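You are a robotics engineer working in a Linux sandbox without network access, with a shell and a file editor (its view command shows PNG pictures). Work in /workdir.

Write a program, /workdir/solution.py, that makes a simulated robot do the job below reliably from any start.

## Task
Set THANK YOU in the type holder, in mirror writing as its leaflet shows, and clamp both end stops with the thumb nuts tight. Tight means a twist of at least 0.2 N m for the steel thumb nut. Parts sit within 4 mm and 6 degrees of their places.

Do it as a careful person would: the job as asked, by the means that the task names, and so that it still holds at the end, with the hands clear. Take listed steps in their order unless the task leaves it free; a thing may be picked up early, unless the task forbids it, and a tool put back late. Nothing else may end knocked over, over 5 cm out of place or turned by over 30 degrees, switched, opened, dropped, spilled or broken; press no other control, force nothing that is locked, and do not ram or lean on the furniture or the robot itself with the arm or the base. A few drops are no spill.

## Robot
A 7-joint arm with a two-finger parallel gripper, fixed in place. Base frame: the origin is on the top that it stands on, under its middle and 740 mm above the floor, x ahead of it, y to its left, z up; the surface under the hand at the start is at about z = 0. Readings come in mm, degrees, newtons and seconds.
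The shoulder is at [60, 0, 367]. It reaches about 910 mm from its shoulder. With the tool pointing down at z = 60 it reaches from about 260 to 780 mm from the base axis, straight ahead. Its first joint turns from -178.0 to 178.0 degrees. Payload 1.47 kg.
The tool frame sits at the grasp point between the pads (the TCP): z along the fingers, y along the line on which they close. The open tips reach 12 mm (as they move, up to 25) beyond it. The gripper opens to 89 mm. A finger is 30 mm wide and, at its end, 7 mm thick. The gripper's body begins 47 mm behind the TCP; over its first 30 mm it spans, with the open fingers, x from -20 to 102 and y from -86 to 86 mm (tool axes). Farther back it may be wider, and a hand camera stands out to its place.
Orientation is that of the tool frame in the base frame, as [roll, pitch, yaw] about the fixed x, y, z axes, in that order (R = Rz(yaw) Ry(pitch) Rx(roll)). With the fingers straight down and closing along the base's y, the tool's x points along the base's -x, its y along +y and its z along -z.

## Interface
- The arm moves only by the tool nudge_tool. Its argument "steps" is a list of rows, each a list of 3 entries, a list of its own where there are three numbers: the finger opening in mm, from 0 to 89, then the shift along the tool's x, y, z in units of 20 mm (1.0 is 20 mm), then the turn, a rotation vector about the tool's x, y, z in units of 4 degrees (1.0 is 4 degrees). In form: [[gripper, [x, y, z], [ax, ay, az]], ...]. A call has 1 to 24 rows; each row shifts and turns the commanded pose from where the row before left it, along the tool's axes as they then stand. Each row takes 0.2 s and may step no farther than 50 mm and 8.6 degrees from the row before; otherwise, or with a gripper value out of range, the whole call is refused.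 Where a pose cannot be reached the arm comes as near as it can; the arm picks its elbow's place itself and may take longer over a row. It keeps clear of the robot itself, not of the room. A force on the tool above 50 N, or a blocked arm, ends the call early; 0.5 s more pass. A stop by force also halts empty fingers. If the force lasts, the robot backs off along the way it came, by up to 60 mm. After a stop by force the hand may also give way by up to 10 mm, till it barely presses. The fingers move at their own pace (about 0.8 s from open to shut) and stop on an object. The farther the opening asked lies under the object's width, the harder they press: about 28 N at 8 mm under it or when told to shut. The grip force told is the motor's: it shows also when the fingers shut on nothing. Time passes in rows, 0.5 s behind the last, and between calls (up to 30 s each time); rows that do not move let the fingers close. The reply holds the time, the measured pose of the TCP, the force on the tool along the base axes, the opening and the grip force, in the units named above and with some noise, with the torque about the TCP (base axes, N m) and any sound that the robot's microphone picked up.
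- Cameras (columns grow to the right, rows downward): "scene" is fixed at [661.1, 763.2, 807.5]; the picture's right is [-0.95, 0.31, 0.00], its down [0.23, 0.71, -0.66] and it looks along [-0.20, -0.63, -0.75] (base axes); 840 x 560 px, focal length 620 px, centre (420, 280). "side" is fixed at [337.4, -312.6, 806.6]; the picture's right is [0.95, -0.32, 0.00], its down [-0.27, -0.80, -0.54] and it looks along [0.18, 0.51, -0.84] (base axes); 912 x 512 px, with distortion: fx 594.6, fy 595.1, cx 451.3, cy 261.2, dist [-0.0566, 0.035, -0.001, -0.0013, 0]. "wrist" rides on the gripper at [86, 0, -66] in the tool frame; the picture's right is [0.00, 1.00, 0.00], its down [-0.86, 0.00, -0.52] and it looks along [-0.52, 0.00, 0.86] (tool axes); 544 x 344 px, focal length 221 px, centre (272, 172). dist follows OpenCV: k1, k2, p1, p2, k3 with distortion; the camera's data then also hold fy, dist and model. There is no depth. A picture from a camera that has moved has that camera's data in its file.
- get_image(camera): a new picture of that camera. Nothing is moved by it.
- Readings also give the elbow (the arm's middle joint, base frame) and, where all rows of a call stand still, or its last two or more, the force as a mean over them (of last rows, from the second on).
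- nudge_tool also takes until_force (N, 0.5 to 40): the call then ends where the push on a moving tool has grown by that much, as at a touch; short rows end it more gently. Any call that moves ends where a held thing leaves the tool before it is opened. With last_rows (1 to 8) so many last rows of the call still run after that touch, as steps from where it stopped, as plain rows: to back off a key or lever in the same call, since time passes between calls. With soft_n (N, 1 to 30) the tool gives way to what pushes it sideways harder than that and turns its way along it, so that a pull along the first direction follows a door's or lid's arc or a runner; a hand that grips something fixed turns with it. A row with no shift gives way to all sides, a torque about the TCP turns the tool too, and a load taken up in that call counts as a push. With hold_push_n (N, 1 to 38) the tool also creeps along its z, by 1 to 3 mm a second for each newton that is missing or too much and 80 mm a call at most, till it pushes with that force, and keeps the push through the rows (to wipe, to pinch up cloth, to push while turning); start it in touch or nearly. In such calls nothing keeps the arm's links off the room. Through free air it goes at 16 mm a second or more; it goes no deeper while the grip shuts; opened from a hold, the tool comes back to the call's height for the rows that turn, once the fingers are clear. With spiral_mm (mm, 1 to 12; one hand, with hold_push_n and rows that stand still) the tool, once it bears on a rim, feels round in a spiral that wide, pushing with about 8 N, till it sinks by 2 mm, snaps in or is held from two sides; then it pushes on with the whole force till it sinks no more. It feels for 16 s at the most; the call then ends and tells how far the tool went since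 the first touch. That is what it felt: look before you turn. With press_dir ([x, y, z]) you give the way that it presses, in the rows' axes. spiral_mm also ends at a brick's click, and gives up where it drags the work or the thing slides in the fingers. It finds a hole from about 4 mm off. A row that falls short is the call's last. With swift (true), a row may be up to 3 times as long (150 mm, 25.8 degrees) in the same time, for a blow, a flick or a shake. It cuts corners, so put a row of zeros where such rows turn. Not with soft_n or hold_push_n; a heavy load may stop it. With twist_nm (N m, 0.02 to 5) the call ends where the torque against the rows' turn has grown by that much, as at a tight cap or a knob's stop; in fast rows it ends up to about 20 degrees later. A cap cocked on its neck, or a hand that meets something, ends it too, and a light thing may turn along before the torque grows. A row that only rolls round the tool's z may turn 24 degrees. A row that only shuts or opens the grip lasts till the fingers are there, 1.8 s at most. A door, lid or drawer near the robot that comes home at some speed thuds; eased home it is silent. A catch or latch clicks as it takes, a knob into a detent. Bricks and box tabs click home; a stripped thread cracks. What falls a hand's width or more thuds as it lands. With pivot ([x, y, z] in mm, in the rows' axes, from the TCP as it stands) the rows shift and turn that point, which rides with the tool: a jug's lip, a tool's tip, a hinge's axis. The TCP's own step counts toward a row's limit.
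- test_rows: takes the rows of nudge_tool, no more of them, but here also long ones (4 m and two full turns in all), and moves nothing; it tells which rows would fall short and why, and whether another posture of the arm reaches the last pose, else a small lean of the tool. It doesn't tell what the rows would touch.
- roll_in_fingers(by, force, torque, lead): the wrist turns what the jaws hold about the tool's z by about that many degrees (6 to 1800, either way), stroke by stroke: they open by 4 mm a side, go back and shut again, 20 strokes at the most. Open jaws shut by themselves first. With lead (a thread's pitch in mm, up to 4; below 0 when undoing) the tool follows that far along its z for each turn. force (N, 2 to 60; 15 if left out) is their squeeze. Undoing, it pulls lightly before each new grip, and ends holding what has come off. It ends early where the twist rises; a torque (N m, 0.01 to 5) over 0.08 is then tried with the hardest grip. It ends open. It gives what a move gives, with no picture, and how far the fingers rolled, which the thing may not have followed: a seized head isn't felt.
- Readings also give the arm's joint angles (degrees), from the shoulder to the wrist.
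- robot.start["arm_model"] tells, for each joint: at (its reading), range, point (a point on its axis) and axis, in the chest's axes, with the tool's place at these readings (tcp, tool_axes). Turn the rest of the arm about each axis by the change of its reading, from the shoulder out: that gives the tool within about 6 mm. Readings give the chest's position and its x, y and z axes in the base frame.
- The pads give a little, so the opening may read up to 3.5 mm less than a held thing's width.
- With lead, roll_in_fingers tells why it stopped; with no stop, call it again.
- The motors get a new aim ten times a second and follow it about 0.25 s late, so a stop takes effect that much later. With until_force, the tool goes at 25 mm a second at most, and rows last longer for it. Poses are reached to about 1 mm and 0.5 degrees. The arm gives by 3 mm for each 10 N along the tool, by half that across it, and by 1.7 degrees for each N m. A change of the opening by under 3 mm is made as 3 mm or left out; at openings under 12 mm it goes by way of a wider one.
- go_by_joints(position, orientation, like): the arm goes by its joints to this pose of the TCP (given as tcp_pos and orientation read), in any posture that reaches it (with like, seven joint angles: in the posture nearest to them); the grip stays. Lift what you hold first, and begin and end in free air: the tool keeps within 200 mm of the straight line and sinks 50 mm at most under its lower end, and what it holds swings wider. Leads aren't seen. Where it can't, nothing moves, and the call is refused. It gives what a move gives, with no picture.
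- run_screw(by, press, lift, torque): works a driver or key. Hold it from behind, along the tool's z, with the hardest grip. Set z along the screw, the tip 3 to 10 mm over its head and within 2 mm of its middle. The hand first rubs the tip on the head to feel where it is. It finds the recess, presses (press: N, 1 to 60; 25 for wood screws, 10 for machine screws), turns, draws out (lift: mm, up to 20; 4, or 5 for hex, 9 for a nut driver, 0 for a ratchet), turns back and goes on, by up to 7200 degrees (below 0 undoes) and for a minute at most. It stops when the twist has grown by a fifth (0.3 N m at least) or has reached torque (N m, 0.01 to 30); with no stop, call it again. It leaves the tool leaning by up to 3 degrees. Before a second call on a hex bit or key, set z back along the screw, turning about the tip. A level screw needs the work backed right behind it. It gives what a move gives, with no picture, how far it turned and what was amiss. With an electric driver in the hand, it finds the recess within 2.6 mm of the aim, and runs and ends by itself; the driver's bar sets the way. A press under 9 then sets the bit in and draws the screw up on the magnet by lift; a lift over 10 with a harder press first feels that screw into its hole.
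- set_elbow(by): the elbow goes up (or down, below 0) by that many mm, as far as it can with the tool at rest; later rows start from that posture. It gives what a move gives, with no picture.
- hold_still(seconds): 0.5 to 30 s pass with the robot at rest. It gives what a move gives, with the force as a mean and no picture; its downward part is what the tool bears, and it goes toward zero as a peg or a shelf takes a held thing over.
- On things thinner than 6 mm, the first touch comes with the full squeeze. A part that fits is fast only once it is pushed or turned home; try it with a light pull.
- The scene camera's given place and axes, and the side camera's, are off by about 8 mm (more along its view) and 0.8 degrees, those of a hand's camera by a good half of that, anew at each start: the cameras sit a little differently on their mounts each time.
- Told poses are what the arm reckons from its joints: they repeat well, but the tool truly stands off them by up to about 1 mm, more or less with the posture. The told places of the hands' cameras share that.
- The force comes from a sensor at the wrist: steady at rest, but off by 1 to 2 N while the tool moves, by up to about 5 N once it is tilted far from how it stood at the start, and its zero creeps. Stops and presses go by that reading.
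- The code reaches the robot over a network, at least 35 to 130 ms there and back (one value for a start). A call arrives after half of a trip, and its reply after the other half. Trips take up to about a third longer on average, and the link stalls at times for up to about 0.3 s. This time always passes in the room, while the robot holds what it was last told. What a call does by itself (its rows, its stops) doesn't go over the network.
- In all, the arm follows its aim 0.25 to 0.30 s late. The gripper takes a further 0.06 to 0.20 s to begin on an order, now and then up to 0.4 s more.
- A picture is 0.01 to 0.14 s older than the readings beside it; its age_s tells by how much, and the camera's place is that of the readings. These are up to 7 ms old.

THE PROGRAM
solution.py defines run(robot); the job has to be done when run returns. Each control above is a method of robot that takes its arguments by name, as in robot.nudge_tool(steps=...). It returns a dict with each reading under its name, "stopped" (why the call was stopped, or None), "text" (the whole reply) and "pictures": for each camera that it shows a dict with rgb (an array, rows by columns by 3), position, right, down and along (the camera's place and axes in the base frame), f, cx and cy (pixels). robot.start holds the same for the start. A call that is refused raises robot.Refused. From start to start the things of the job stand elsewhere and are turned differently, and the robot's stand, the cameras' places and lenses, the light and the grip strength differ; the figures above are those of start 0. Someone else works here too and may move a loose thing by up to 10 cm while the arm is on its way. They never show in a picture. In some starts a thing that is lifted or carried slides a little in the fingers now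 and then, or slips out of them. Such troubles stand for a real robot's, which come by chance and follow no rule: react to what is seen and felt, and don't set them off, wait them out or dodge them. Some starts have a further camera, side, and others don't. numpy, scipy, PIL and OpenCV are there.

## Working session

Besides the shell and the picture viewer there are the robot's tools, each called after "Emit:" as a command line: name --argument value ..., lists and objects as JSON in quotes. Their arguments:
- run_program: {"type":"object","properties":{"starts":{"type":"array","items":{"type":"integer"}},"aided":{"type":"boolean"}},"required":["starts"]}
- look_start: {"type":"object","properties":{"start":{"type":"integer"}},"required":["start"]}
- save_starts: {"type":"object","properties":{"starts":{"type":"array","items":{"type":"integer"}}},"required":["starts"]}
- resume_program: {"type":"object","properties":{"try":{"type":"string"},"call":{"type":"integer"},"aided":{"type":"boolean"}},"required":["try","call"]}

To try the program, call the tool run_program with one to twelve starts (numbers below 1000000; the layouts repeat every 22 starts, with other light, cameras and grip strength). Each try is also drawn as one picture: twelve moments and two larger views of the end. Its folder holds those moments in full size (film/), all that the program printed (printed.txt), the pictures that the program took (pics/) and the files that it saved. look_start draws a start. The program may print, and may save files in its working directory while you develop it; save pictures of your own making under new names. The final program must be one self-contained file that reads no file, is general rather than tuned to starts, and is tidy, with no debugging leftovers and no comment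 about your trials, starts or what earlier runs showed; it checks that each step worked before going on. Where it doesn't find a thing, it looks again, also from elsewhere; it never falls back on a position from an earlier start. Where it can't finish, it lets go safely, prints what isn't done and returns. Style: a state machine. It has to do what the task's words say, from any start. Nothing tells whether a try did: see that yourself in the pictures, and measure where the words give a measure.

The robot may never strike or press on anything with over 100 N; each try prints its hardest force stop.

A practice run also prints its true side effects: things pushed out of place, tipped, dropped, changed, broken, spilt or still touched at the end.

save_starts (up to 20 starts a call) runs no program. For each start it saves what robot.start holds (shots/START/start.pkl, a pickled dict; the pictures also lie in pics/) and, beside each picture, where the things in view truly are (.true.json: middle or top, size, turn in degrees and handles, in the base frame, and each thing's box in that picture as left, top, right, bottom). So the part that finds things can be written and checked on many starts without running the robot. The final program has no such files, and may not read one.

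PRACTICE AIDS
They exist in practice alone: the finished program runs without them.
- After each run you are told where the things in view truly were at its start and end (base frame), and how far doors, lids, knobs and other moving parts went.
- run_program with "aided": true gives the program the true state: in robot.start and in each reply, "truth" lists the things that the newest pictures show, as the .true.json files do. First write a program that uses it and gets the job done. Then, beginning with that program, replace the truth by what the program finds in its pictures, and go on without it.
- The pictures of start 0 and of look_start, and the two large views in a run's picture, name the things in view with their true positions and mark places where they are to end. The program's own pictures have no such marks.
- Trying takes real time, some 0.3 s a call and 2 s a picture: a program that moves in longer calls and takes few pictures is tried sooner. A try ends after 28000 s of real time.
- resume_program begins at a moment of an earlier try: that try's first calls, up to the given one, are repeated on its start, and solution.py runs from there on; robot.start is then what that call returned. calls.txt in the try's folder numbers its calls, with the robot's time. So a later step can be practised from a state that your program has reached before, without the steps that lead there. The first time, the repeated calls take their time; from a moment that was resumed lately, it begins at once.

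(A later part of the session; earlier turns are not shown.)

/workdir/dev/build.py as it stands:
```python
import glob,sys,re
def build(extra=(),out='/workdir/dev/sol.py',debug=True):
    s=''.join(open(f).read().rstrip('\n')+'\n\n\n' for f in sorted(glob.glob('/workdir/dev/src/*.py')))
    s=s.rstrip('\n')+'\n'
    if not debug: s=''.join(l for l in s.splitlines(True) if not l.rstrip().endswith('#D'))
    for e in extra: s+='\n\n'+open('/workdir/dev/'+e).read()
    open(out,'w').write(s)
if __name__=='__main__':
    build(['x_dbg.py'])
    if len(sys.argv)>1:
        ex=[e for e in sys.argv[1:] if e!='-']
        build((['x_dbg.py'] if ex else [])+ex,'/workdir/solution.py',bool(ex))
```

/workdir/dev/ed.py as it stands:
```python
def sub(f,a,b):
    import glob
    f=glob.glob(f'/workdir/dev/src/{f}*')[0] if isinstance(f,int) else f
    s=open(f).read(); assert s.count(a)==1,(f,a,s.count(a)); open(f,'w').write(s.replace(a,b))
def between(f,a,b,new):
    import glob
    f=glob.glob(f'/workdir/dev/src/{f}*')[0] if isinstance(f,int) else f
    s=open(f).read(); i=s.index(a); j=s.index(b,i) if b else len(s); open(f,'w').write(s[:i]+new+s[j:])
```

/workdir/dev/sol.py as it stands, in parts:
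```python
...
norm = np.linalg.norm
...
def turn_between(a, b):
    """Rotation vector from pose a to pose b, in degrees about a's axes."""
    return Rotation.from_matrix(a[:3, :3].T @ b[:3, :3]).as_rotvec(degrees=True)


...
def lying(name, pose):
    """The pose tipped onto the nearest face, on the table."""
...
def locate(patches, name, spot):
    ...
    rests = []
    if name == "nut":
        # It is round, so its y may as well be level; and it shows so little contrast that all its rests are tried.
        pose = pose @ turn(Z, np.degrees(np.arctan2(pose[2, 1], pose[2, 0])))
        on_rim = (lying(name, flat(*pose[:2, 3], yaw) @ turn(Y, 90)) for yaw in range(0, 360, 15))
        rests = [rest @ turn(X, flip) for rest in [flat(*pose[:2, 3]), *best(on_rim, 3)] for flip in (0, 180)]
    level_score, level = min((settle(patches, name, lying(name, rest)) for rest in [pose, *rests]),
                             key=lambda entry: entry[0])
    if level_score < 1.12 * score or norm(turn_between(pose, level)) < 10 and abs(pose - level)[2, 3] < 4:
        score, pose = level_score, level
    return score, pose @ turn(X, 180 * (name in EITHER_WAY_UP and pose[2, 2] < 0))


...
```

```bash
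cd /workdir/dev; cat src/65_room.py; cat t37.py
```

```text
# ---------------------------------------------------------------- what is known of the table

GOOD_FIT = dict.fromkeys(GLYPHS, 0.42) | dict(space=0.36, stop=0.6, nut=0.6)
FAIR_FIT = 0.75


class Room:
    def __init__(self):
        self.leaflet = None
        self.holder = None
        self.lid = None
        self.things = []
        self.built = []
        self.heights = np.zeros((MAP_CELLS, MAP_CELLS), np.float32)
        self.bounds = np.full(MAP_CELLS ** 2, 280, np.float32)

    def todo(self):
        return list(jobs())[len(self.built):]

    def missing(self):
        """The names of the parts that are still needed and aren't listed."""
        needed = collections.Counter(name for name, _ in self.todo())
        return list(needed - collections.Counter(thing.name for thing in self.things))

    def strike(self, thing):
        self.things = [other for other in self.things if other is not thing]

    def enter(self, name, pose):
        """Lists a part, in place of what was thought to be there and of where it was thought to be."""
        self.things = [thing for thing in self.things if gap(thing.pose, pose) > (13 if thing.name else 25)
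                       and not (thing.name == name and name in GLYPHS)] + [Thing(name, pose)]

    def fixed(self):
        """(name, pose) of the holder's pieces and of what has been set in it."""
        return [] if self.holder is None else [(name, self.holder @ at) for name, at in HOLDER_PIECES + self.built]

    def lids(self, name="lid"):
        return [] if self.lid is None else [(name, self.lid)]

    def loose(self):
        return [(thing.name, thing.pose) for thing in self.things if thing.name] + self.lids()

    def solids(self, but=None):
        """(name, pose) of all that is known in detail, except for the part that stands at the pose `but`."""
        return [(name, pose) for name, pose in self.fixed() + self.loose()
                if but is None or name not in PARTS or norm((pose - but)[:3, 3]) > 6]

    def over_holder(self, pose, margin=0):
        return (abs((inverse(self.holder) @ pose)[:2, 3]) < np.array(HOLDER_SIZE[:2]) / 2 + margin).all()

    def obstacles(self, solids=None):
        """What the hand must not touch; of the known solids all, or those given."""
        length, width = LEAFLET_SIZE
        blocks = [block(self.leaflet @ LEAFLET_FACE @ shift(length / 2, 0, -15), (length, width, 30), 10),
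                  block(self.leaflet @ shift(700, 0, 500), (1000, 4000, 2000), 5)]
        blocks += [block(flat(*thing.pose[:2, 3]), (0, 0, 10), 20) for thing in self.things if thing.name is None]
        blocks += [block(pose, SIZES[name], 2) for name, pose in (self.solids() if solids is None else solids)]
        return Obstacles(blocks, self.heights)

    def map_clutter(self, views):
        """Bounds the height of all large things without a model: there is nothing where bare table shows through."""
        axis = (np.arange(MAP_CELLS) - MAP_CELLS // 2) * MAP_CELL
        cells = grid(axis, axis, (0,))
        for level in (200, 150, 110, 80, 55, 30, 0):
            through = sum(view.sample(view.table, cells + level * Z) for view in views) > 0
            self.bounds[through] = np.minimum(self.bounds[through], level)
        known = [(self.holder, (170, 70)), (self.leaflet @ shift(50, 0, 0), (100, 240)), (shift(0, 40, 0), (190, 225))]
        for pose, half in known + [(pose, (140, 105)) for _, pose in self.lids()]:
            self.bounds[(abs(apply(inverse(pose), cells)[:, :2]) < half).all(1)] = 0
        self.heights = cv2.morphologyEx(self.bounds.reshape(MAP_CELLS, -1), cv2.MORPH_OPEN, np.ones((7, 7)))

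    def measure(self, view, name, pose):
        """The misfit and the pose of a part that should stand about at `pose`."""
        pixels = view.mask(apply(pose, body(name)), 5)
        if (pixels & view.usable).sum() < 200:
            return np.inf, pose
        return settle([Patch(view, pixels, self.solids(but=pose))], name, pose)

    def shows(self, views, name, place):
        """True if one of the pictures shows the part in this place in the holder."""
        return any(likeness(view, name, self.holder @ place) > (0.68 if name in GLYPHS else 0.5) for view in views)

    def offset_of(self, views, name, place):
        """How far along the channel from its place a part stands, in steps of 5 mm; None if it isn't seen there."""
        offsets = (0,) if name in ("stop", "nut") else sorted(range(-25, 26, 5), key=abs)
        return next((x for x in offsets if self.shows(views, name, place @ shift(x, 0, 0))), None)

    def forget_gone(self, view):
        """Strikes off the things in whose place the picture shows bare table."""
        probes = grid((-3, 3), (-3, 3), (0, 5))
        self.things = [thing for thing in self.things if not view.sample(view.table, thing.pose[:3, 3] + probes).all()]

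    def notice(self, view):
        """Brings the list of upright loose things up to date with a picture."""
        self.forget_gone(view)
        holder = view.covered(self.fixed() + self.lids(), 3)
        for blob, spot in blobs(view, ~view.table & ~holder):
            halo = grown(blob, 2)
            if (norm(spot[:2] - SHOULDER) > 900 or self.heights[map_cells(spot[None])] > 0
                    or (halo & ~view.usable).any() or halo[[0, -1]].any() or halo[:, [0, -1]].any()):
                continue
            there = [thing for thing in self.things if view.sample(halo, thing.pose[:3, 3])]
            distance = norm(spot - view.place)
            plain = distance < 250 and view.place[2] > 0.62 * distance
            if plain and not any(thing.name for thing in there) and self.read(view, blob, there):
                continue
            if not there and (view.brass[blob].mean() > 0.5 or not (halo & holder).any()):
                self.things.append(Thing(None, shift(spot)))

    def read(self, view, blob, there):
        """Lists the part that a blob shows, in place of what was thought to be there; False if it isn't plain."""
        readings = recognise(Patch(view, grown(blob, 4), self.solids()))
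        score, pose, name = readings[0]
        rival = min(entry[0] for entry in readings if entry[2] != name)
        dbg('    read', name, pose, score, rival)  #D
        if score > GOOD_FIT[name] or rival < 1.15 * score:
            return False
        self.things = [thing for thing in self.things if thing not in there]
        self.enter(name, pose)
        return True

    def strays(self, view, name):
        """The pixels of lumps in the part's colour that nothing known accounts for."""
        solids, (length, width) = self.solids(), LEAFLET_SIZE
        parts = view.covered([solid for solid in solids if solid[0] in PARTS], 3)
        line = view.covered([solid for solid in solids if solid[0] in BRASS], -2)
        holder, lid = view.covered(self.fixed(), 2), view.covered(self.lids(), 3)
        face = grid(np.linspace(0, length, 12), np.linspace(-width / 2, width / 2, 12), (0,))
        hidden = parts.copy()
        for points in (apply(self.leaflet @ LEAFLET_FACE, face), PLATE_POINTS, FOOT_POINTS):
            hidden |= view.mask(points, 4)
        if name in BRASS:
            odd = grown(view.brass, 2) & ~view.table & ~hidden & ~view.covered(self.lids("lettering"), 0)
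        elif name == "stop":
            odd = np.where(holder, view.black, view.dark) & ~grown(view.brass, 4) & (line | ~hidden & ~lid)
        else:
            odd = np.where(lid | line, view.grey & ~view.dark, ~view.table & ~view.brass & ~hidden & ~holder)
        ground = np.pad((view.table | holder | parts | lid) & view.usable, 6)
        found = np.zeros_like(odd)
        for blob, _ in blobs(view, odd):
            if ground[grown(np.pad(blob, 6), 6) & ~grown(np.pad(blob, 6), 2)].mean() > 0.45:
                found |= blob
        return found

    def find_strays(self, views, name, near, reach, berth=0):
        """Points within reach, and so many map cells off all clutter, at which a stray part shows; the surest first."""
        across = np.arange(-reach, reach, 2 + reach / 100)
        points = grid(across + near[0], across + near[1], (7, 12, 18, 25, 32, 40, 50))
        points = points[~grown(self.heights > 0, berth)[map_cells(points)]
                        & (apply(inverse(self.leaflet), points)[:, 0] < 200)]
        votes, found = np.zeros(len(points)), []
        for view in views:
            blur = 6 * view.focal / view.place[2]
            votes += view.sample(cv2.GaussianBlur(self.strays(view, name).astype(np.float32), (0, 0), blur), points)
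        while len(found) < 3 and (votes > 0.55).any():
            found.append(points[votes.argmax()])
            dbg('  stray', found[-1], votes.max())  #D
            votes[norm(points - found[-1], axis=1) < 55] = 0
        return found

    def examine(self, views, name, spot):
        """The name and the pose of the part that lies near a point, any way up: the one sought, or one much like it."""
        radius = norm(SIZES[name]) / 2 + 4
        ball = spot + radius * Rotation.create_group("I").apply((0.36, 0.48, 0.8))
        masks = [(view, view.mask(ball)) for view in views]
        patches = [Patch(view, mask, self.solids()) for view, mask in masks if (mask & view.usable).sum() > 300]
        if not patches:
            return None, None
        score, pose = locate(patches, name, spot)
        dbg('! examined', name, pose, pose[2, :3], score, len(views))  #D
        if name in BRASS:
            foot = apply(pose, body(name))[:, 2].min()
            unset = set(GLYPHS) - {name for name, _ in self.built}
            rivals = upright_types(patches, sorted(unset), np.r_[pose[:2, 3], foot * (foot > 6) + TYPE_HEIGHT / 2])
            rivals += [(*locate(patches, other, spot), other) for other in self.missing() if other in BRASS and other != name]
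            rival = min(rivals, key=lambda entry: entry[0])
            if rival[0] < 0.85 * score:
                dbg('! rather', rival[2], rival[1], rival[0])  #D
                score, pose, name = rival
        propped = not clear_of(apply(pose, body(name, 5)), [block(at, SIZES[other], 6) for other, at in self.solids()])
        plausible = propped or np.allclose(pose, lying(name, pose), atol=0.1)
        by_clutter = grown(self.heights > 0, 4)[map_cells(pose[None, :3, 3])].any()
        return (name, pose) if plausible and score < (GOOD_FIT[name] if by_clutter else FAIR_FIT) else (None, None)
from t15 import *
import sol
for r in sys.argv[1:]:
    for i,ds in cases(r):
        name=ds[0]['tag'].split()[1]
        if name!='nut': continue
        room=mkroom(ds[0]); views=[mkview(d,d['mount']) for d in ds]
        rays=[(v.place,apply(toolpose(d),apply(turn(Y,-18),Z))-toolpose(d)[:3,3]) for v,d in zip(views,ds)]; A=sum(np.eye(3)-np.outer(r,r) for p,r in rays); b=sum((np.eye(3)-np.outer(r,r))@p for p,r in rays); g=apply(toolpose(ds[0]),Arm.CAMERA+140*apply(turn(Y,-18),Z)); aim=np.linalg.solve(A+1e-3*np.eye(3),b+1e-3*g)
        ts=[t for d in ds for t in d['truth'] if short(t['name'])=='nut']
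        if not ts: continue
        t0=time.time(); spot=(room.find_strays(views,name,aim,40)+[aim])[0]; sol.DBG.clear()
        t=min(ts,key=lambda t:norm(np.array(t["centre"])-spot))
        if norm(spot-t["centre"])>25 or (r=="037_62" and i>170): continue
        ball = spot + (norm(SIZES[name]) / 2 + 4) * Rotation.create_group("I").apply((0.36, 0.48, 0.8))
        patches=[Patch(v,v.mask(ball),room.solids()) for v in views]
        score,pose=locate(patches,name,spot); fl=settle(patches,name,pose@turn(X,180))[0]
        print(r,i,'score %.2f flipped %.2f'%(score,fl),'err',(pose[:3,3]-t['centre']).round(1),'axis',pose[:3,2],'true tilt',t['tilt'],'t %.1f'%(time.time()-t0),flush=True)
```

```bash
cd /workdir/dev; python3 - <<'E'
from ed import *
sub(55,'''    if level_score < 1.12 * score or norm(turn_between(pose, level)) < 10 and abs(pose - level)[2, 3] < 4:
''','''    tipped = lying(name, pose)
    if level_score < 1.12 * score or norm(turn_between(pose, tipped)) < 10 and abs(pose - tipped)[2, 3] < 4:
''')
E
python3 build.py x_tap.py; python3 t37.py 040_66 040_69; cat src/80_job.py
```

```text
040_66 111 score 0.51 flipped 0.53 err [ 0.  -0.6 -0.5] axis [ 0.  0. -1.] true tilt 0 t 10.8
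040_66 125 score 0.45 flipped 0.46 err [ 0.5 -1.  -0.5] axis [-0.  0.  1.] true tilt 0 t 10.2
040_69 105 score 0.40 flipped 0.42 err [-0.6  0.  -0.5] axis [0. 0. 1.] true tilt 0 t 9.0
040_69 112 score 0.16 flipped 0.33 err [ 1.2 -0.7 -0.5] axis [-0.  0.  1.] true tilt 0 t 8.5
040_69 120 score 0.25 flipped 0.36 err [ 0.1 -0.1 -0.5] axis [0. 0. 1.] true tilt 0 t 8.3
# ---------------------------------------------------------------- the job

SETBACKS_PER_PART, SETBACKS_IN_ALL = 20, 120
AROUND = range(0, 360, 30)
STROKE = 216


class Job:
    """The state machine: each state is a method that returns the next one."""

    def __init__(self, robot):
        self.arm, self.room = Arm(robot), Room()
        self.planner = Planner(self.arm, self.room)
        self.setbacks = self.all_setbacks = 0
        self.misses = 0         # grasps of this part that came to nothing
        self.doubt = False      # whether what has been set needs looking over
        self.measured = False   # whether the holder has been measured anew for the part in the hand
        self.overviews = []     # pictures that have not yet been gone through for loose things
        self.thing = None       # the part that is being fetched or sought
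        self.leads = []         # points at which it may lie
        self.traces = {}        # where parts went missing
        self.sought = set()     # parts for which the whole table has been searched
        self.grasp = None
        self.as_gripped = None  # a picture of it in the fingers, and its pixels
        self.seat = None        # its pose to be in the holder's frame

    def run(self):
        state = self.survey
        while state is not None:
            dbg(state.__name__, self.thing and self.thing.name, self.arm.pose)  #D
            globals().get('STATE', [0])[0] = f"{state.__name__} {self.thing and self.thing.name}"  #D
            try:
                state = state()
            except Slipped:
                state = self.lost
            except (Stuck, self.arm.robot.Refused) as reason:
                state = self.give_up(reason)

    # ------------------------------------------------------------ helpers

    def setback(self, reason, state):
        """Counts something that didn't work, and goes on with the state that mends it."""
        dbg('!', len(self.room.built), reason)  #D
        self.setbacks += 1
        self.all_setbacks += 1
        if self.setbacks > SETBACKS_PER_PART or self.all_setbacks > SETBACKS_IN_ALL:
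            raise Stuck(reason)
        return state

    def place(self):
        return next(place for name, place in self.room.todo() if name == self.thing.name)

    def go(self, options):
        """Goes to the first of these (pose, joints) that there is a way to."""
        obstacles = self.room.obstacles()
        if not obstacles.hand_clear(self.arm.pose, self.arm.width):
            self.arm.slide(backed_off(self.arm.aim, 40))
        return any(self.arm.travel(pose, joints, obstacles) for pose, joints in itertools.islice(options, 6))

    def views_of(self, target, distance, *sides, slant=15):
        """A picture of a point from each of these ranges of headings that the hand can get to."""
        obstacles, views = self.room.obstacles(), []
        for headings in sides:
            if any(self.go(self.arm.viewpoints(target, distance + more, slant, obstacles, headings))
                   for more in (0, 35, 70)):
                views.append(self.arm.look())
        return views

    def views_round(self, target, distance, count, slant=15):
        first = yaw_of(self.arm.pose) + 25 * self.setbacks
        sides = (first + 360 * i / count + np.array([0, 25, -25, 50, -50]) for i in range(count))
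        return self.views_of(target, distance, *sides, slant=slant)

    def sweep(self):
        """Pictures of the whole work place from high up; each sweep is taken from other places."""
        ahead = apply(self.room.leaflet, 96 * X)[:2] - SHOULDER
        bearings = np.degrees(np.arctan2(ahead[1], ahead[0])) + np.linspace(-62, 62, 5)
        radius = (420, 480, 360)[self.setbacks % 3]
        views = []
        for index in sorted(range(5), reverse=self.arm.joints[0] > bearings[2]):
            poses = [shift(SHOULDER, 0) @ turn(Z, np.clip(bearings[index], -limit, limit)) @ shift(radius, 0, 330)
                     @ hand_down(-90 if index > 2 else 90, 18) for limit in (112, 100, 88)]
            if self.go(self.arm.reachable(poses, self.room.obstacles())):
                views.append(self.arm.look())
        return views

    def views_of_holder(self):
        """A picture of the holder from each of its long sides."""
        holder, views = self.room.holder, []
        for side in yaw_of(holder) + np.array([90, 270]):
            views += (self.views_of(apply(holder, 30 * Z), 200, side + np.array([0, 20, -20]))
                      or self.views_of(apply(holder, 30 * Z), 250, side + np.array([45, -45, 70, -70])))
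        return views

    def measure_holder(self):
        """Finds the holder anew after it has moved; False if it wasn't found."""
        views = self.views_round(self.room.holder[:3, 3], 300, 3)
        holder, score = find_holder(views, near=self.room.holder, reach=120) if views else (None, 0)
        dbg('  holder about', holder, score)  #D
        holder = fit_holder(views, holder, (16, 8, 3)) if score > 0.3 else None
        if holder is not None:
            self.room.holder = holder
            closer = fit_holder(self.views_of_holder(), holder)
            self.room.holder = holder if closer is None else closer
        dbg('  holder anew', holder, self.room.holder)  #D
        return holder is not None

    def seen_in_place(self, views, name, place):
        """True if the part shows in its place; where the pictures at hand don't show it, more are added."""
        if not self.room.shows(views, name, place):
            views += self.views_round((self.room.holder @ place)[:3, 3], 160, 2)
        return self.room.shows(views, name, place)

    def tool_at(self, x=0.0, y=0.0, z=0.0):
        """The tool's pose for the held part standing so far off its place, along the axes of that place."""
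        place = self.place()
        return self.room.holder @ place @ shift(x, y, z) @ inverse(place) @ self.seat @ self.grasp.tool

    def nut_grip(self):
        """The tool's pose, at its present heading, for turning the nut on its stud."""
        place = self.room.holder @ self.place()
        return shift(lifted(place @ setting_grasps("nut")[0], 1.5)[:3, 3]) @ hand_down(yaw_of(self.arm.pose))

    def off_place(self):
        """How far the held part is from its place, along the axes of that place."""
        return (inverse(self.room.holder @ self.place()) @ self.arm.pose @ inverse(self.grasp.tool))[:3, 3]

    def lower(self, seated):
        """Lowers the held part, feeling past what it catches on; True if it comes within `seated` of its place."""
        start = self.off_place()
        for attempt, force in enumerate((4, 10, 6, 6, 6)):
            if attempt > 1:
                self.arm.feel_in()
                dbg('! felt', self.thing.name, self.off_place(), self.arm.stopped)  #D
            self.arm.slide(lifted(self.arm.aim, -self.off_place()[2] - 2 - force / 4), 1.2, until_force=force)
            dbg('  down', self.off_place(), self.arm.force)  #D
            if norm((self.off_place() - start)[:2]) > 6:
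                break
            if self.off_place()[2] < seated:
                return True
        return False

    def let_go(self):
        self.arm.load = None
        self.arm.grip(self.arm.width + 10)
        self.arm.slide(backed_off(self.arm.aim, APPROACH))

    # ------------------------------------------------------------ getting to know the table

    def survey(self):
        self.arm.slide(lifted(self.arm.aim, max(0, 330 - self.arm.pose[2, 3])), 40)
        self.arm.grip(37)
        scene = View(self.arm.robot.get_image(camera="scene")["pictures"]["scene"])
        self.room.holder = None
        self.room.leaflet, score = find_leaflet([scene])
        dbg('  leaflet', self.room.leaflet, score)  #D
        if score < 0.5:
            self.arm.slide(turn(Z, -20 * np.sign(self.arm.pose[1, 3])) @ self.arm.aim)
            return self.setback("the leaflet was not found", self.survey)
        self.overviews = self.sweep()
        holder, score = find_holder(self.overviews, self.room.leaflet) if self.overviews else (None, 0)
        dbg('  holder', holder, score, len(self.overviews))  #D
        if score < 0.3:
            return self.setback("the holder was not found", self.survey)
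        self.room.holder = holder
        return self.calibrate

    def calibrate(self):
        """Measures the holder, and with it how the hand's camera sits."""
        holder, views = self.room.holder, []
        for x, y, heading, distance in ((70, 0, 90, 230), (0, 60, 0, 200), (-70, 0, 270, 230), (0, -60, 180, 200)):
            headings = yaw_of(holder) + heading + np.array([0, 25, -25])
            views += self.views_of(apply(holder, (x, y, 12)), distance + 15 * self.setbacks, headings)
        mount, holder, error = calibrate(views, self.overviews, holder) if len(views) > 2 else (None, None, np.inf)
        dbg('  calibrated', mount, holder, error, len(views))  #D
        if error > 0.8:
            return self.setback("the holder could not be measured", self.survey)
        self.arm.mount, self.room.holder = mount, holder
        self.room.leaflet = find_leaflet(self.overviews, self.room.leaflet)[0]
        self.room.lid = find_lid(self.overviews + views)
        self.room.map_clutter(self.overviews + views)
        self.overviews += views
        return self.inspect

    def inspect(self):
        """Looks from close by at the next thing that isn't known yet."""
        while self.overviews:
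            self.room.notice(self.overviews.pop(0))
        unknown = [thing for thing in self.room.things if thing.name is None and thing.looks < 3]
        if not unknown:
            dbg('  things', *[f"{t.name}{t.pose[:2, 3].round().astype(int).tolist()}" for t in self.room.things])  #D
            return self.choose
        thing = min(unknown, key=lambda thing: gap(thing.pose, self.arm.pose))
        headings = yaw_of(self.arm.pose) + np.arange(90, 271, 30) if thing.looks else AROUND
        thing.looks += 1
        dbg('  look at', thing.pose, thing.looks)  #D
        self.overviews = self.views_of(thing.pose[:3, 3], 190 - 20 * thing.looks, headings)
        return self.inspect

    def make_room(self):
        """Draws the holder a little way, to where the hand can work on all of it."""
        self.arm.grip(46)
        for start, end, joints in itertools.islice(self.planner.pulls(), 4):
            if self.go([(backed_off(start, APPROACH), joints)]):
                break
        else:
            raise Stuck("the holder stands where the hand cannot work on it")
        dbg('  pull', start, end)  #D
        if self.arm.slide(start, 4, until_force=8):
            self.arm.grip(0)
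            self.arm.slide(end, 2)
            for _ in range(2):
                self.arm.slide(shift((end - self.arm.pose)[:2, 3], 0) @ self.arm.aim, 2)
            dbg('  pulled', self.arm.width, self.arm.pose, self.arm.force)  #D
            self.arm.slide(self.arm.pose, 2)
            self.arm.grip(46)
        self.arm.slide(backed_off(self.arm.aim, APPROACH))
        self.arm.grip(37)
        self.measure_holder()
        return self.setback("the holder stands in the way of the hand", self.choose)

    # ------------------------------------------------------------ finding a part again

    def lost(self):
        self.arm.grip(37)
        self.arm.slide(backed_off(self.arm.aim, 30))
        self.thing.pose = self.arm.pose @ inverse(self.grasp.tool)
        self.doubt = True
        return self.setback(f"the {self.thing.name} slipped out of the fingers", self.search)

    def seek(self, name):
        """Begins the search of the whole table for a part."""
        self.sought.add(name)
        self.thing = Thing(name, self.traces.get(name, self.room.holder))
        self.thing.looks = 1
        return self.search

    def search(self):
        """Looks for a part round where it last was, and then all over the table."""
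        name, near = self.thing.name, self.thing.pose[:3, 3] * (1, 1, 0)
        self.room.strike(self.thing)
        self.traces.setdefault(name, self.thing.pose)
        self.overviews = self.views_round(near, 280, 2)
        self.leads = self.room.find_strays(self.overviews, name, near, 200)
        if not self.leads or self.thing.looks:
            self.overviews += self.sweep()
            self.room.map_clutter(self.overviews)
            self.leads = self.room.find_strays(self.overviews, name, near, 200)
            self.leads += [lead for lead in self.room.find_strays(self.overviews, name, near, 550, berth=5)
                           if abs(lead - near).max() > 195]
        if name == "nut" and (self.thing.looks or self.room.over_holder(self.thing.pose)):
            # Steel doesn't stand out on the holder, so there it is sought by its shape alone.
            stud = self.room.holder @ self.place()
            self.leads += list(apply(stud, [(0, 0, 5), (-24, 0, 5), (-8, 24, -8), (-8, -24, -8)]))
        return self.examine

    def examine(self):
        """Looks from all sides at the next lead, to see if it is the part and how it lies."""
        name = self.thing.name
        if not self.leads:
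            return self.setback(f"the {name} was not found", self.inspect)
        lead = self.leads.pop(0)
        views = self.views_round(lead, 140, 3, slant=40)
        if views and any(not clear_of(lead[None], [block(pose, SIZES[lid], 50)]) for lid, pose in self.room.lids()):
            self.room.lid = find_lid(views, self.room.lid)
        for spot in self.room.find_strays(views, name, lead, 40)[:1] + [lead]:
            found, pose = self.room.examine(views, name, spot)
            if found is None:
                continue
            if found == "nut" and gap(pose, self.room.holder @ self.place()) < 3 and abs(pose[2, 2]) > 0.97:
                return self.return_to_nut
            self.room.enter(found, pose)
            return self.inspect if found == name else self.examine
        return self.examine

    # ------------------------------------------------------------ fetching a part

    def choose(self):
        """Picks what is to be done next."""
        needed = [name for name, _ in self.room.todo()]
        for name in self.room.missing():
            if name in BRASS and name not in self.sought:
                return self.seek(name)
        in_the_way = [thing for thing in self.room.things if thing.name in needed and self.room.over_holder(thing.pose)]
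        if in_the_way:
            # The highest first, and of those in the channel the last of the line.
            self.thing = max(in_the_way, key=lambda thing: (inverse(self.room.holder) @ thing.pose)[:3, 3] @ (-1, 0, 30))
            return self.approach
        known = [thing for thing in self.room.things if [thing.name] == needed[:1]]
        if needed and not known:
            return self.seek(needed[0])
        if self.doubt:
            return self.review
        if not needed:
            return self.finish
        if not self.planner.workable(self.room.holder):
            return self.make_room
        self.thing = min(known, key=lambda thing: (thing.standing(), gap(thing.pose, self.arm.pose)))
        return self.approach

    def approach(self):
        """Brings the open hand before the part, and measures where that is now."""
        thing, passed_over = self.thing, self.misses // 2
        grasps = itertools.chain(self.planner.direct_grasps(thing, self.place()), self.planner.fetching_grasps(thing))
        for self.grasp in itertools.islice(grasps, passed_over, passed_over + 6):
            if abs(self.grasp.opening - self.arm.opening) > 1:
                self.arm.grip(self.grasp.opening)
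            if self.go([(backed_off(thing.pose @ self.grasp.tool, APPROACH), self.grasp.joints)]):
                break
        else:
            self.misses = 0
            return self.setback(f"the {thing.name} cannot be reached", self.search)
        view, before = self.arm.look(), thing.pose
        score, pose = self.room.measure(view, thing.name, before)
        dbg('  measured', score, inverse(before) @ pose, self.grasp.direct, self.grasp.opening, self.grasp.lean)  #D
        if score > (GOOD_FIT[thing.name] if thing.standing() else FAIR_FIT):
            self.misses += 1
            return self.setback(f"the {thing.name} is no longer where it was seen", self.search)
        thing.pose = pose
        if gap(before, pose) > 3 or norm(turn_between(before, pose)) > 6:
            self.misses += 1
            return self.setback(f"the {thing.name} has moved", self.approach)
        return self.take

    def miss(self, reason, state):
        """Lets go of a grasp that came to nothing."""
        self.misses += 1
        self.arm.grip(self.grasp.opening)
        self.arm.slide(backed_off(self.thing.pose @ self.grasp.tool, APPROACH))
        return self.setback(reason, state)

    def take(self):
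        """Grips the part, measures how it sits in the fingers, and lifts it."""
        name, hand = self.thing.name, self.thing.pose @ self.grasp.tool
        self.arm.slide(backed_off(hand, 30))
        if not self.arm.slide(hand, 4, until_force=6):
            return self.miss(f"the fingers met something beside the {name}", self.search)
        self.arm.grip(0)
        if self.arm.width < 10:
            return self.miss(f"the fingers shut on nothing in place of the {name}", self.search)
        tool = self.grasp.tool @ shift(0, 0, (inverse(hand) @ self.arm.pose)[2, 3])
        if self.grasp.direct:
            view, held = self.arm.look(), self.arm.pose @ inverse(tool)
            patch = Patch(view, view.mask(apply(held, body(name)), 4), self.room.solids(but=self.thing.pose))
            score, pose = fit([patch], name, lambda v: self.arm.pose @ shift(v[0], v[1], 0) @ inverse(tool), 2)
            thinner = width_across(name, tool) - self.arm.width
            dbg('  gripped', thinner, score, (inverse(self.arm.pose) @ pose)[:3, 3] - inverse(tool)[:3, 3])  #D
            if name == "nut" and score > GOOD_FIT[name]:
                # Bright steel mirrors the table; the grip's width has to tell.
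                score, pose = 0, held
            if abs(thinner) > 2.5 or gap(held, pose) > 2.5 or score > FAIR_FIT:
                return self.miss(f"the {name} does not sit right in the fingers", self.approach)
            tool = inverse(pose) @ self.arm.pose
            self.as_gripped = view, view.mask(apply(pose, body(name)), 1)
        self.grasp = self.grasp._replace(tool=tool)
        self.room.strike(self.thing)
        self.traces.pop(name, None)
        self.misses, self.measured = 0, False
        self.arm.load = np.vstack([apply(inverse(tool), body(name)) + slid * Z for slid in (0, SLIDE)])
        self.arm.slide(lifted(hand, 45), 12)
        return self.carry if self.grasp.direct else self.setback(f"the {name} lies awkwardly", self.set_down)

    def set_down(self):
        """Puts the held part on a free spot, from where it can be taken with a better grasp."""
        if not any(self.go(self.planner.set_downs(self.thing.name, self.grasp, place)) for place in (self.place(), None)):
            raise Stuck(f"there is no free spot for the {self.thing.name}")
        self.arm.slide(lifted(self.arm.aim, -40), 2, until_force=3)
        self.thing.pose = self.arm.pose @ inverse(self.grasp.tool)
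        dbg('  put', self.thing.pose, self.thing.pose[2, :3])  #D
        self.let_go()
        self.leads = [self.thing.pose[:3, 3]]
        return self.examine

    # ------------------------------------------------------------ setting it

    def carry(self):
        """Brings the part above its place, and checks both."""
        name, place = self.thing.name, self.place()
        seats = self.planner.seats(name, place, self.grasp.tool, self.room.holder, self.room.obstacles([]))
        for self.seat, joints in sorted(seats, key=lambda seat: abs(seat[1][6])):
            if self.go([(self.tool_at(z=hover_height(name, place)), joints)]):
                break
        else:
            return self.setback(f"there is no way to the place of the {name}", self.set_down)
        view = self.arm.look()
        if has_slid(*self.as_gripped, view):
            return self.setback(f"the {name} has slid in the fingers", self.set_down)
        view.usable &= ~view.mask(apply(self.arm.pose, self.arm.load), 4)
        holder = fit_holder([view], self.room.holder)
        dbg('  holder', None if holder is None else inverse(self.room.holder) @ holder)  #D
        if holder is not None and gap(holder, self.room.holder) < 3:
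            self.room.holder = holder
        elif not self.measured:
            self.measured = self.measure_holder()
            return self.setback("the holder is not where it was", self.carry)
        return {"stop": self.insert_stop, "nut": self.insert_nut}.get(name, self.insert_type)

    def withdraw(self):
        """Takes a part that doesn't go in out again, to grip it anew."""
        self.arm.slide(lifted(self.arm.aim, hover_height(self.thing.name, self.place()) - self.off_place()[2]), 5)
        self.doubt = True
        return self.setback(f"the {self.thing.name} does not go into its place", self.set_down)

    def insert_type(self):
        """Lowers a type into the channel a little short of the line, then slides it up to its neighbour."""
        self.arm.slide(self.tool_at(x=-4, z=30))
        self.arm.slide(self.tool_at(x=-4, z=14), 6)
        if not self.lower(3):
            return self.withdraw
        _, y, z = self.off_place()
        self.arm.slide(self.tool_at(0.3, y, z + 0.3), 1)
        dbg('  slid', self.off_place(), self.arm.force)  #D
        self.let_go()
        return self.check

    def insert_stop(self):
        """Brings a stop up to the end of the line, then lowers it over its stud."""
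        self.arm.slide(self.tool_at(x=3, z=38))
        self.arm.slide(self.tool_at(x=3, z=28), 4)
        self.arm.slide(self.tool_at(z=28), 1.5)
        if not self.lower(2):
            return self.withdraw
        self.let_go()
        return self.check

    def insert_nut(self):
        self.arm.slide(self.tool_at(z=15), 4)
        if not self.lower(8):
            return self.withdraw
        self.arm.load = None
        return self.run_down

    def return_to_nut(self):
        """Goes to a nut that sits on its stud already."""
        self.arm.grip(36)
        above, obstacles = lifted(self.nut_grip(), 30), self.room.obstacles()
        poses = (above @ turn(Z, angle) for angle in (0, 180))
        if not self.go(self.arm.reachable(poses, obstacles)):
            raise Stuck("there is no way to a nut on its stud")
        if not self.arm.slide(self.nut_grip(), 3, until_force=6):
            self.arm.slide(lifted(self.arm.aim, APPROACH))
            return self.setback("the fingers met something beside a nut", self.search)
        return self.run_down

    def regrip_nut(self):
        """Opens, turns the hand back and shuts on the nut again; gives the twist that the grip alone makes."""
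        self.arm.grip(36)
        self.arm.roll(-self.arm.joints[6] - STROKE / 2)
        self.arm.aim = self.arm.pose
        self.arm.slide(self.nut_grip(), 5)
        zero = self.arm.twist
        self.arm.grip(0)
        return self.arm.twist - zero

    def run_down(self):
        """Turns the nut down its thread, stroke by stroke, until it bears on the stop."""
        for _ in range(18):
            self.regrip_nut()
            if not self.arm.roll(STROKE, sink=0.1, twist_nm=0.12):
                dbg('  strokes', _ + 1)  #D
                return self.tighten
        self.let_go()
        return self.setback("a nut does not take its thread", self.search)

    def tighten(self):
        """Twists the nut slowly until the wrist has twice felt well over 0.2 N m, then feels how high it stands."""
        felt = 0
        for twist in (0.4, 0.4, 0.33, 0.33, 0.29, 0.29, 0.26, 0.26, 0.23, 0.23, 0.23):
            if felt < 2:
                more = max(twist - self.regrip_nut(), 0.1)
                start = self.arm.joints[6]  #D
                felt += not self.arm.roll(48, 4, twist_nm=more) and "torque" in self.arm.stopped
                dbg('  proof', twist, felt, self.arm.joints[6] - start, more)  #D
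        self.arm.grip(36)
        self.arm.slide(lifted(self.arm.aim, 16))
        self.arm.grip(13)
        self.arm.slide(lifted(self.arm.aim, -10), 1.2, until_force=3)
        height = self.arm.pose[2, 3] - finger_reach(13) - self.place()[2, 3] - SIZES["nut"][2] / 2
        dbg('  height', height)  #D
        self.arm.slide(lifted(self.arm.aim, 8))
        if not felt or height > 3:
            return self.setback("a nut does not come tight", self.run_down)
        self.arm.grip(37)
        self.arm.slide(lifted(self.arm.aim, 35))
        return self.check

    # ------------------------------------------------------------ checking

    def check(self):
        """Makes sure from a picture that the part sits in its place."""
        name, views, built = self.thing.name, [self.arm.look()], self.room.built
        self.thing.pose = self.room.holder @ self.place()
        if not self.seen_in_place(views, name, self.place()):
            self.doubt = True
            return self.setback(f"the {name} is not seen in its place", self.search)
        neighbour_gone = name in BRASS and not all(self.room.shows(views, *part) for part in built[-1:])
        built.append((name, self.place()))
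        self.setbacks = 0
        self.doubt |= neighbour_gone or name == "U" or not self.room.todo()
        return self.choose

    def review(self):
        """Looks over all that is set; what is out of place is to be done again, with all that came after it."""
        self.doubt, built = False, self.room.built
        if not built:
            return self.choose
        views = self.views_of_holder()
        holder = fit_holder(views, self.room.holder)
        if holder is None or gap(holder, self.room.holder) > 2:
            self.measure_holder()
        seen = [self.seen_in_place(views, *part) for part in built]
        dbg('  review', len(views), seen)  #D
        if all(seen):
            return self.choose
        good = seen.index(False)
        self.room.built, reason = built[:good], f"the {built[good][0]} has left its place"
        if built[-1][0] == "nut":
            raise Stuck(reason)
        for name, place in built[good:]:
            offset = self.room.offset_of(views, name, place)
            if offset is not None:
                self.room.enter(name, self.room.holder @ place @ shift(offset, 0, 0))
        self.setbacks, self.sought = 0, set()
        return self.setback(reason, self.choose)

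    def finish(self):
        print("THANK YOU is set and both end stops are clamped.")

    def give_up(self, reason):
        """Puts down what the hand holds, draws it clear and tells what is left."""
        dbg('! GIVE UP', reason)  #D
        with contextlib.suppress(Stuck, Slipped, self.arm.robot.Refused):
            if self.arm.load is not None:
                self.go(self.planner.set_downs(self.thing.name, self.grasp))
                self.arm.slide(lifted(self.arm.aim, -self.arm.pose[2, 3]), 3, until_force=3)
            self.let_go()
        print(f"Not done: {', '.join(name for name, _ in self.room.todo())}; {reason}.")


def run(robot):
    Job(robot).run()
```

Emit:
run_program --starts '[78]' --aided true

```text
start 78: the program ran to its end; ended at 678 s after 476 calls; force stops 0; side effects: none; picture: runs/041_start78/film.png
truly, at the start (base frame, mm): type holder middle [240.0, 300.0, 19.0], turned -90.0 degrees; letter t type middle [99.0, 537.0, 12.0], turned 74.0 degrees; letter h type middle [384.0, 248.0, 12.0], turned -131.0 degrees; letter a type middle [338.0, 528.0, 12.0], turned -50.0 degrees; letter n type middle [346.0, -69.0, 12.0], turned -74.0 degrees; letter k type middle [111.0, 662.0, 12.0], turned 119.0 degrees; brass space middle [525.0, 89.0, 10.0], turned -46.0 degrees; letter y type middle [101.0, 585.0, 12.0], turned 66.0 degrees; letter o type middle [331.0, 6.0, 12.0], turned -57.0 degrees; letter u type middle [72.0, 453.0, 12.0], turned -56.0 degrees; black end stop middle [394.0, 335.0, 8.0], turned -138.0 degrees; black end stop middle [325.0, 302.0, 8.0], turned 45.0 degrees; steel thumb nut middle [423.0, 397.0, 7.0], turned -78.0 degrees; steel thumb nut middle [135.0, 252.0, 7.0], turned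 137.0 degrees; stamped proof lid middle [590.0, -70.0, 13.0], turned -96.0 degrees; letter r type middle [270.0, -20.0, 12.0], turned -90.0 degrees
truly, at the end (base frame, mm): type holder middle [240.0, 300.0, 19.0], turned -90.0 degrees; letter t type middle [240.0, 368.0, 32.0], turned 90.0 degrees; letter h type middle [240.0, 351.0, 32.0], turned 90.0 degrees; letter a type middle [240.0, 334.0, 32.0], turned 90.0 degrees; letter n type middle [240.0, 317.0, 32.0], turned 90.0 degrees; letter k type middle [240.0, 300.0, 32.0], turned 90.0 degrees; brass space middle [240.0, 284.0, 30.0], turned 90.0 degrees; letter y type middle [240.0, 268.0, 32.0], turned 90.0 degrees; letter o type middle [240.0, 250.0, 32.0], turned 90.0 degrees; letter u type middle [240.0, 233.0, 32.0], turned 90.0 degrees; black end stop middle [240.0, 197.0, 19.0], turned -90.0 degrees; black end stop middle [240.0, 403.0, 19.0], turned 90.0 degrees; steel thumb nut middle [240.0, 185.0, 33.0], turned -147.0 degrees; steel thumb nut middle [240.0, 414.0, 33.0], turned 127.0 degrees; letter v type middle [200.0, 40.0, 12.0], turned -90.0 degrees; letter e type middle [270.0, 565.0, 12.0], turned -87.0 degrees
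THANK YOU is set and both end stops are clamped.
0 T is no longer where it was seen
```

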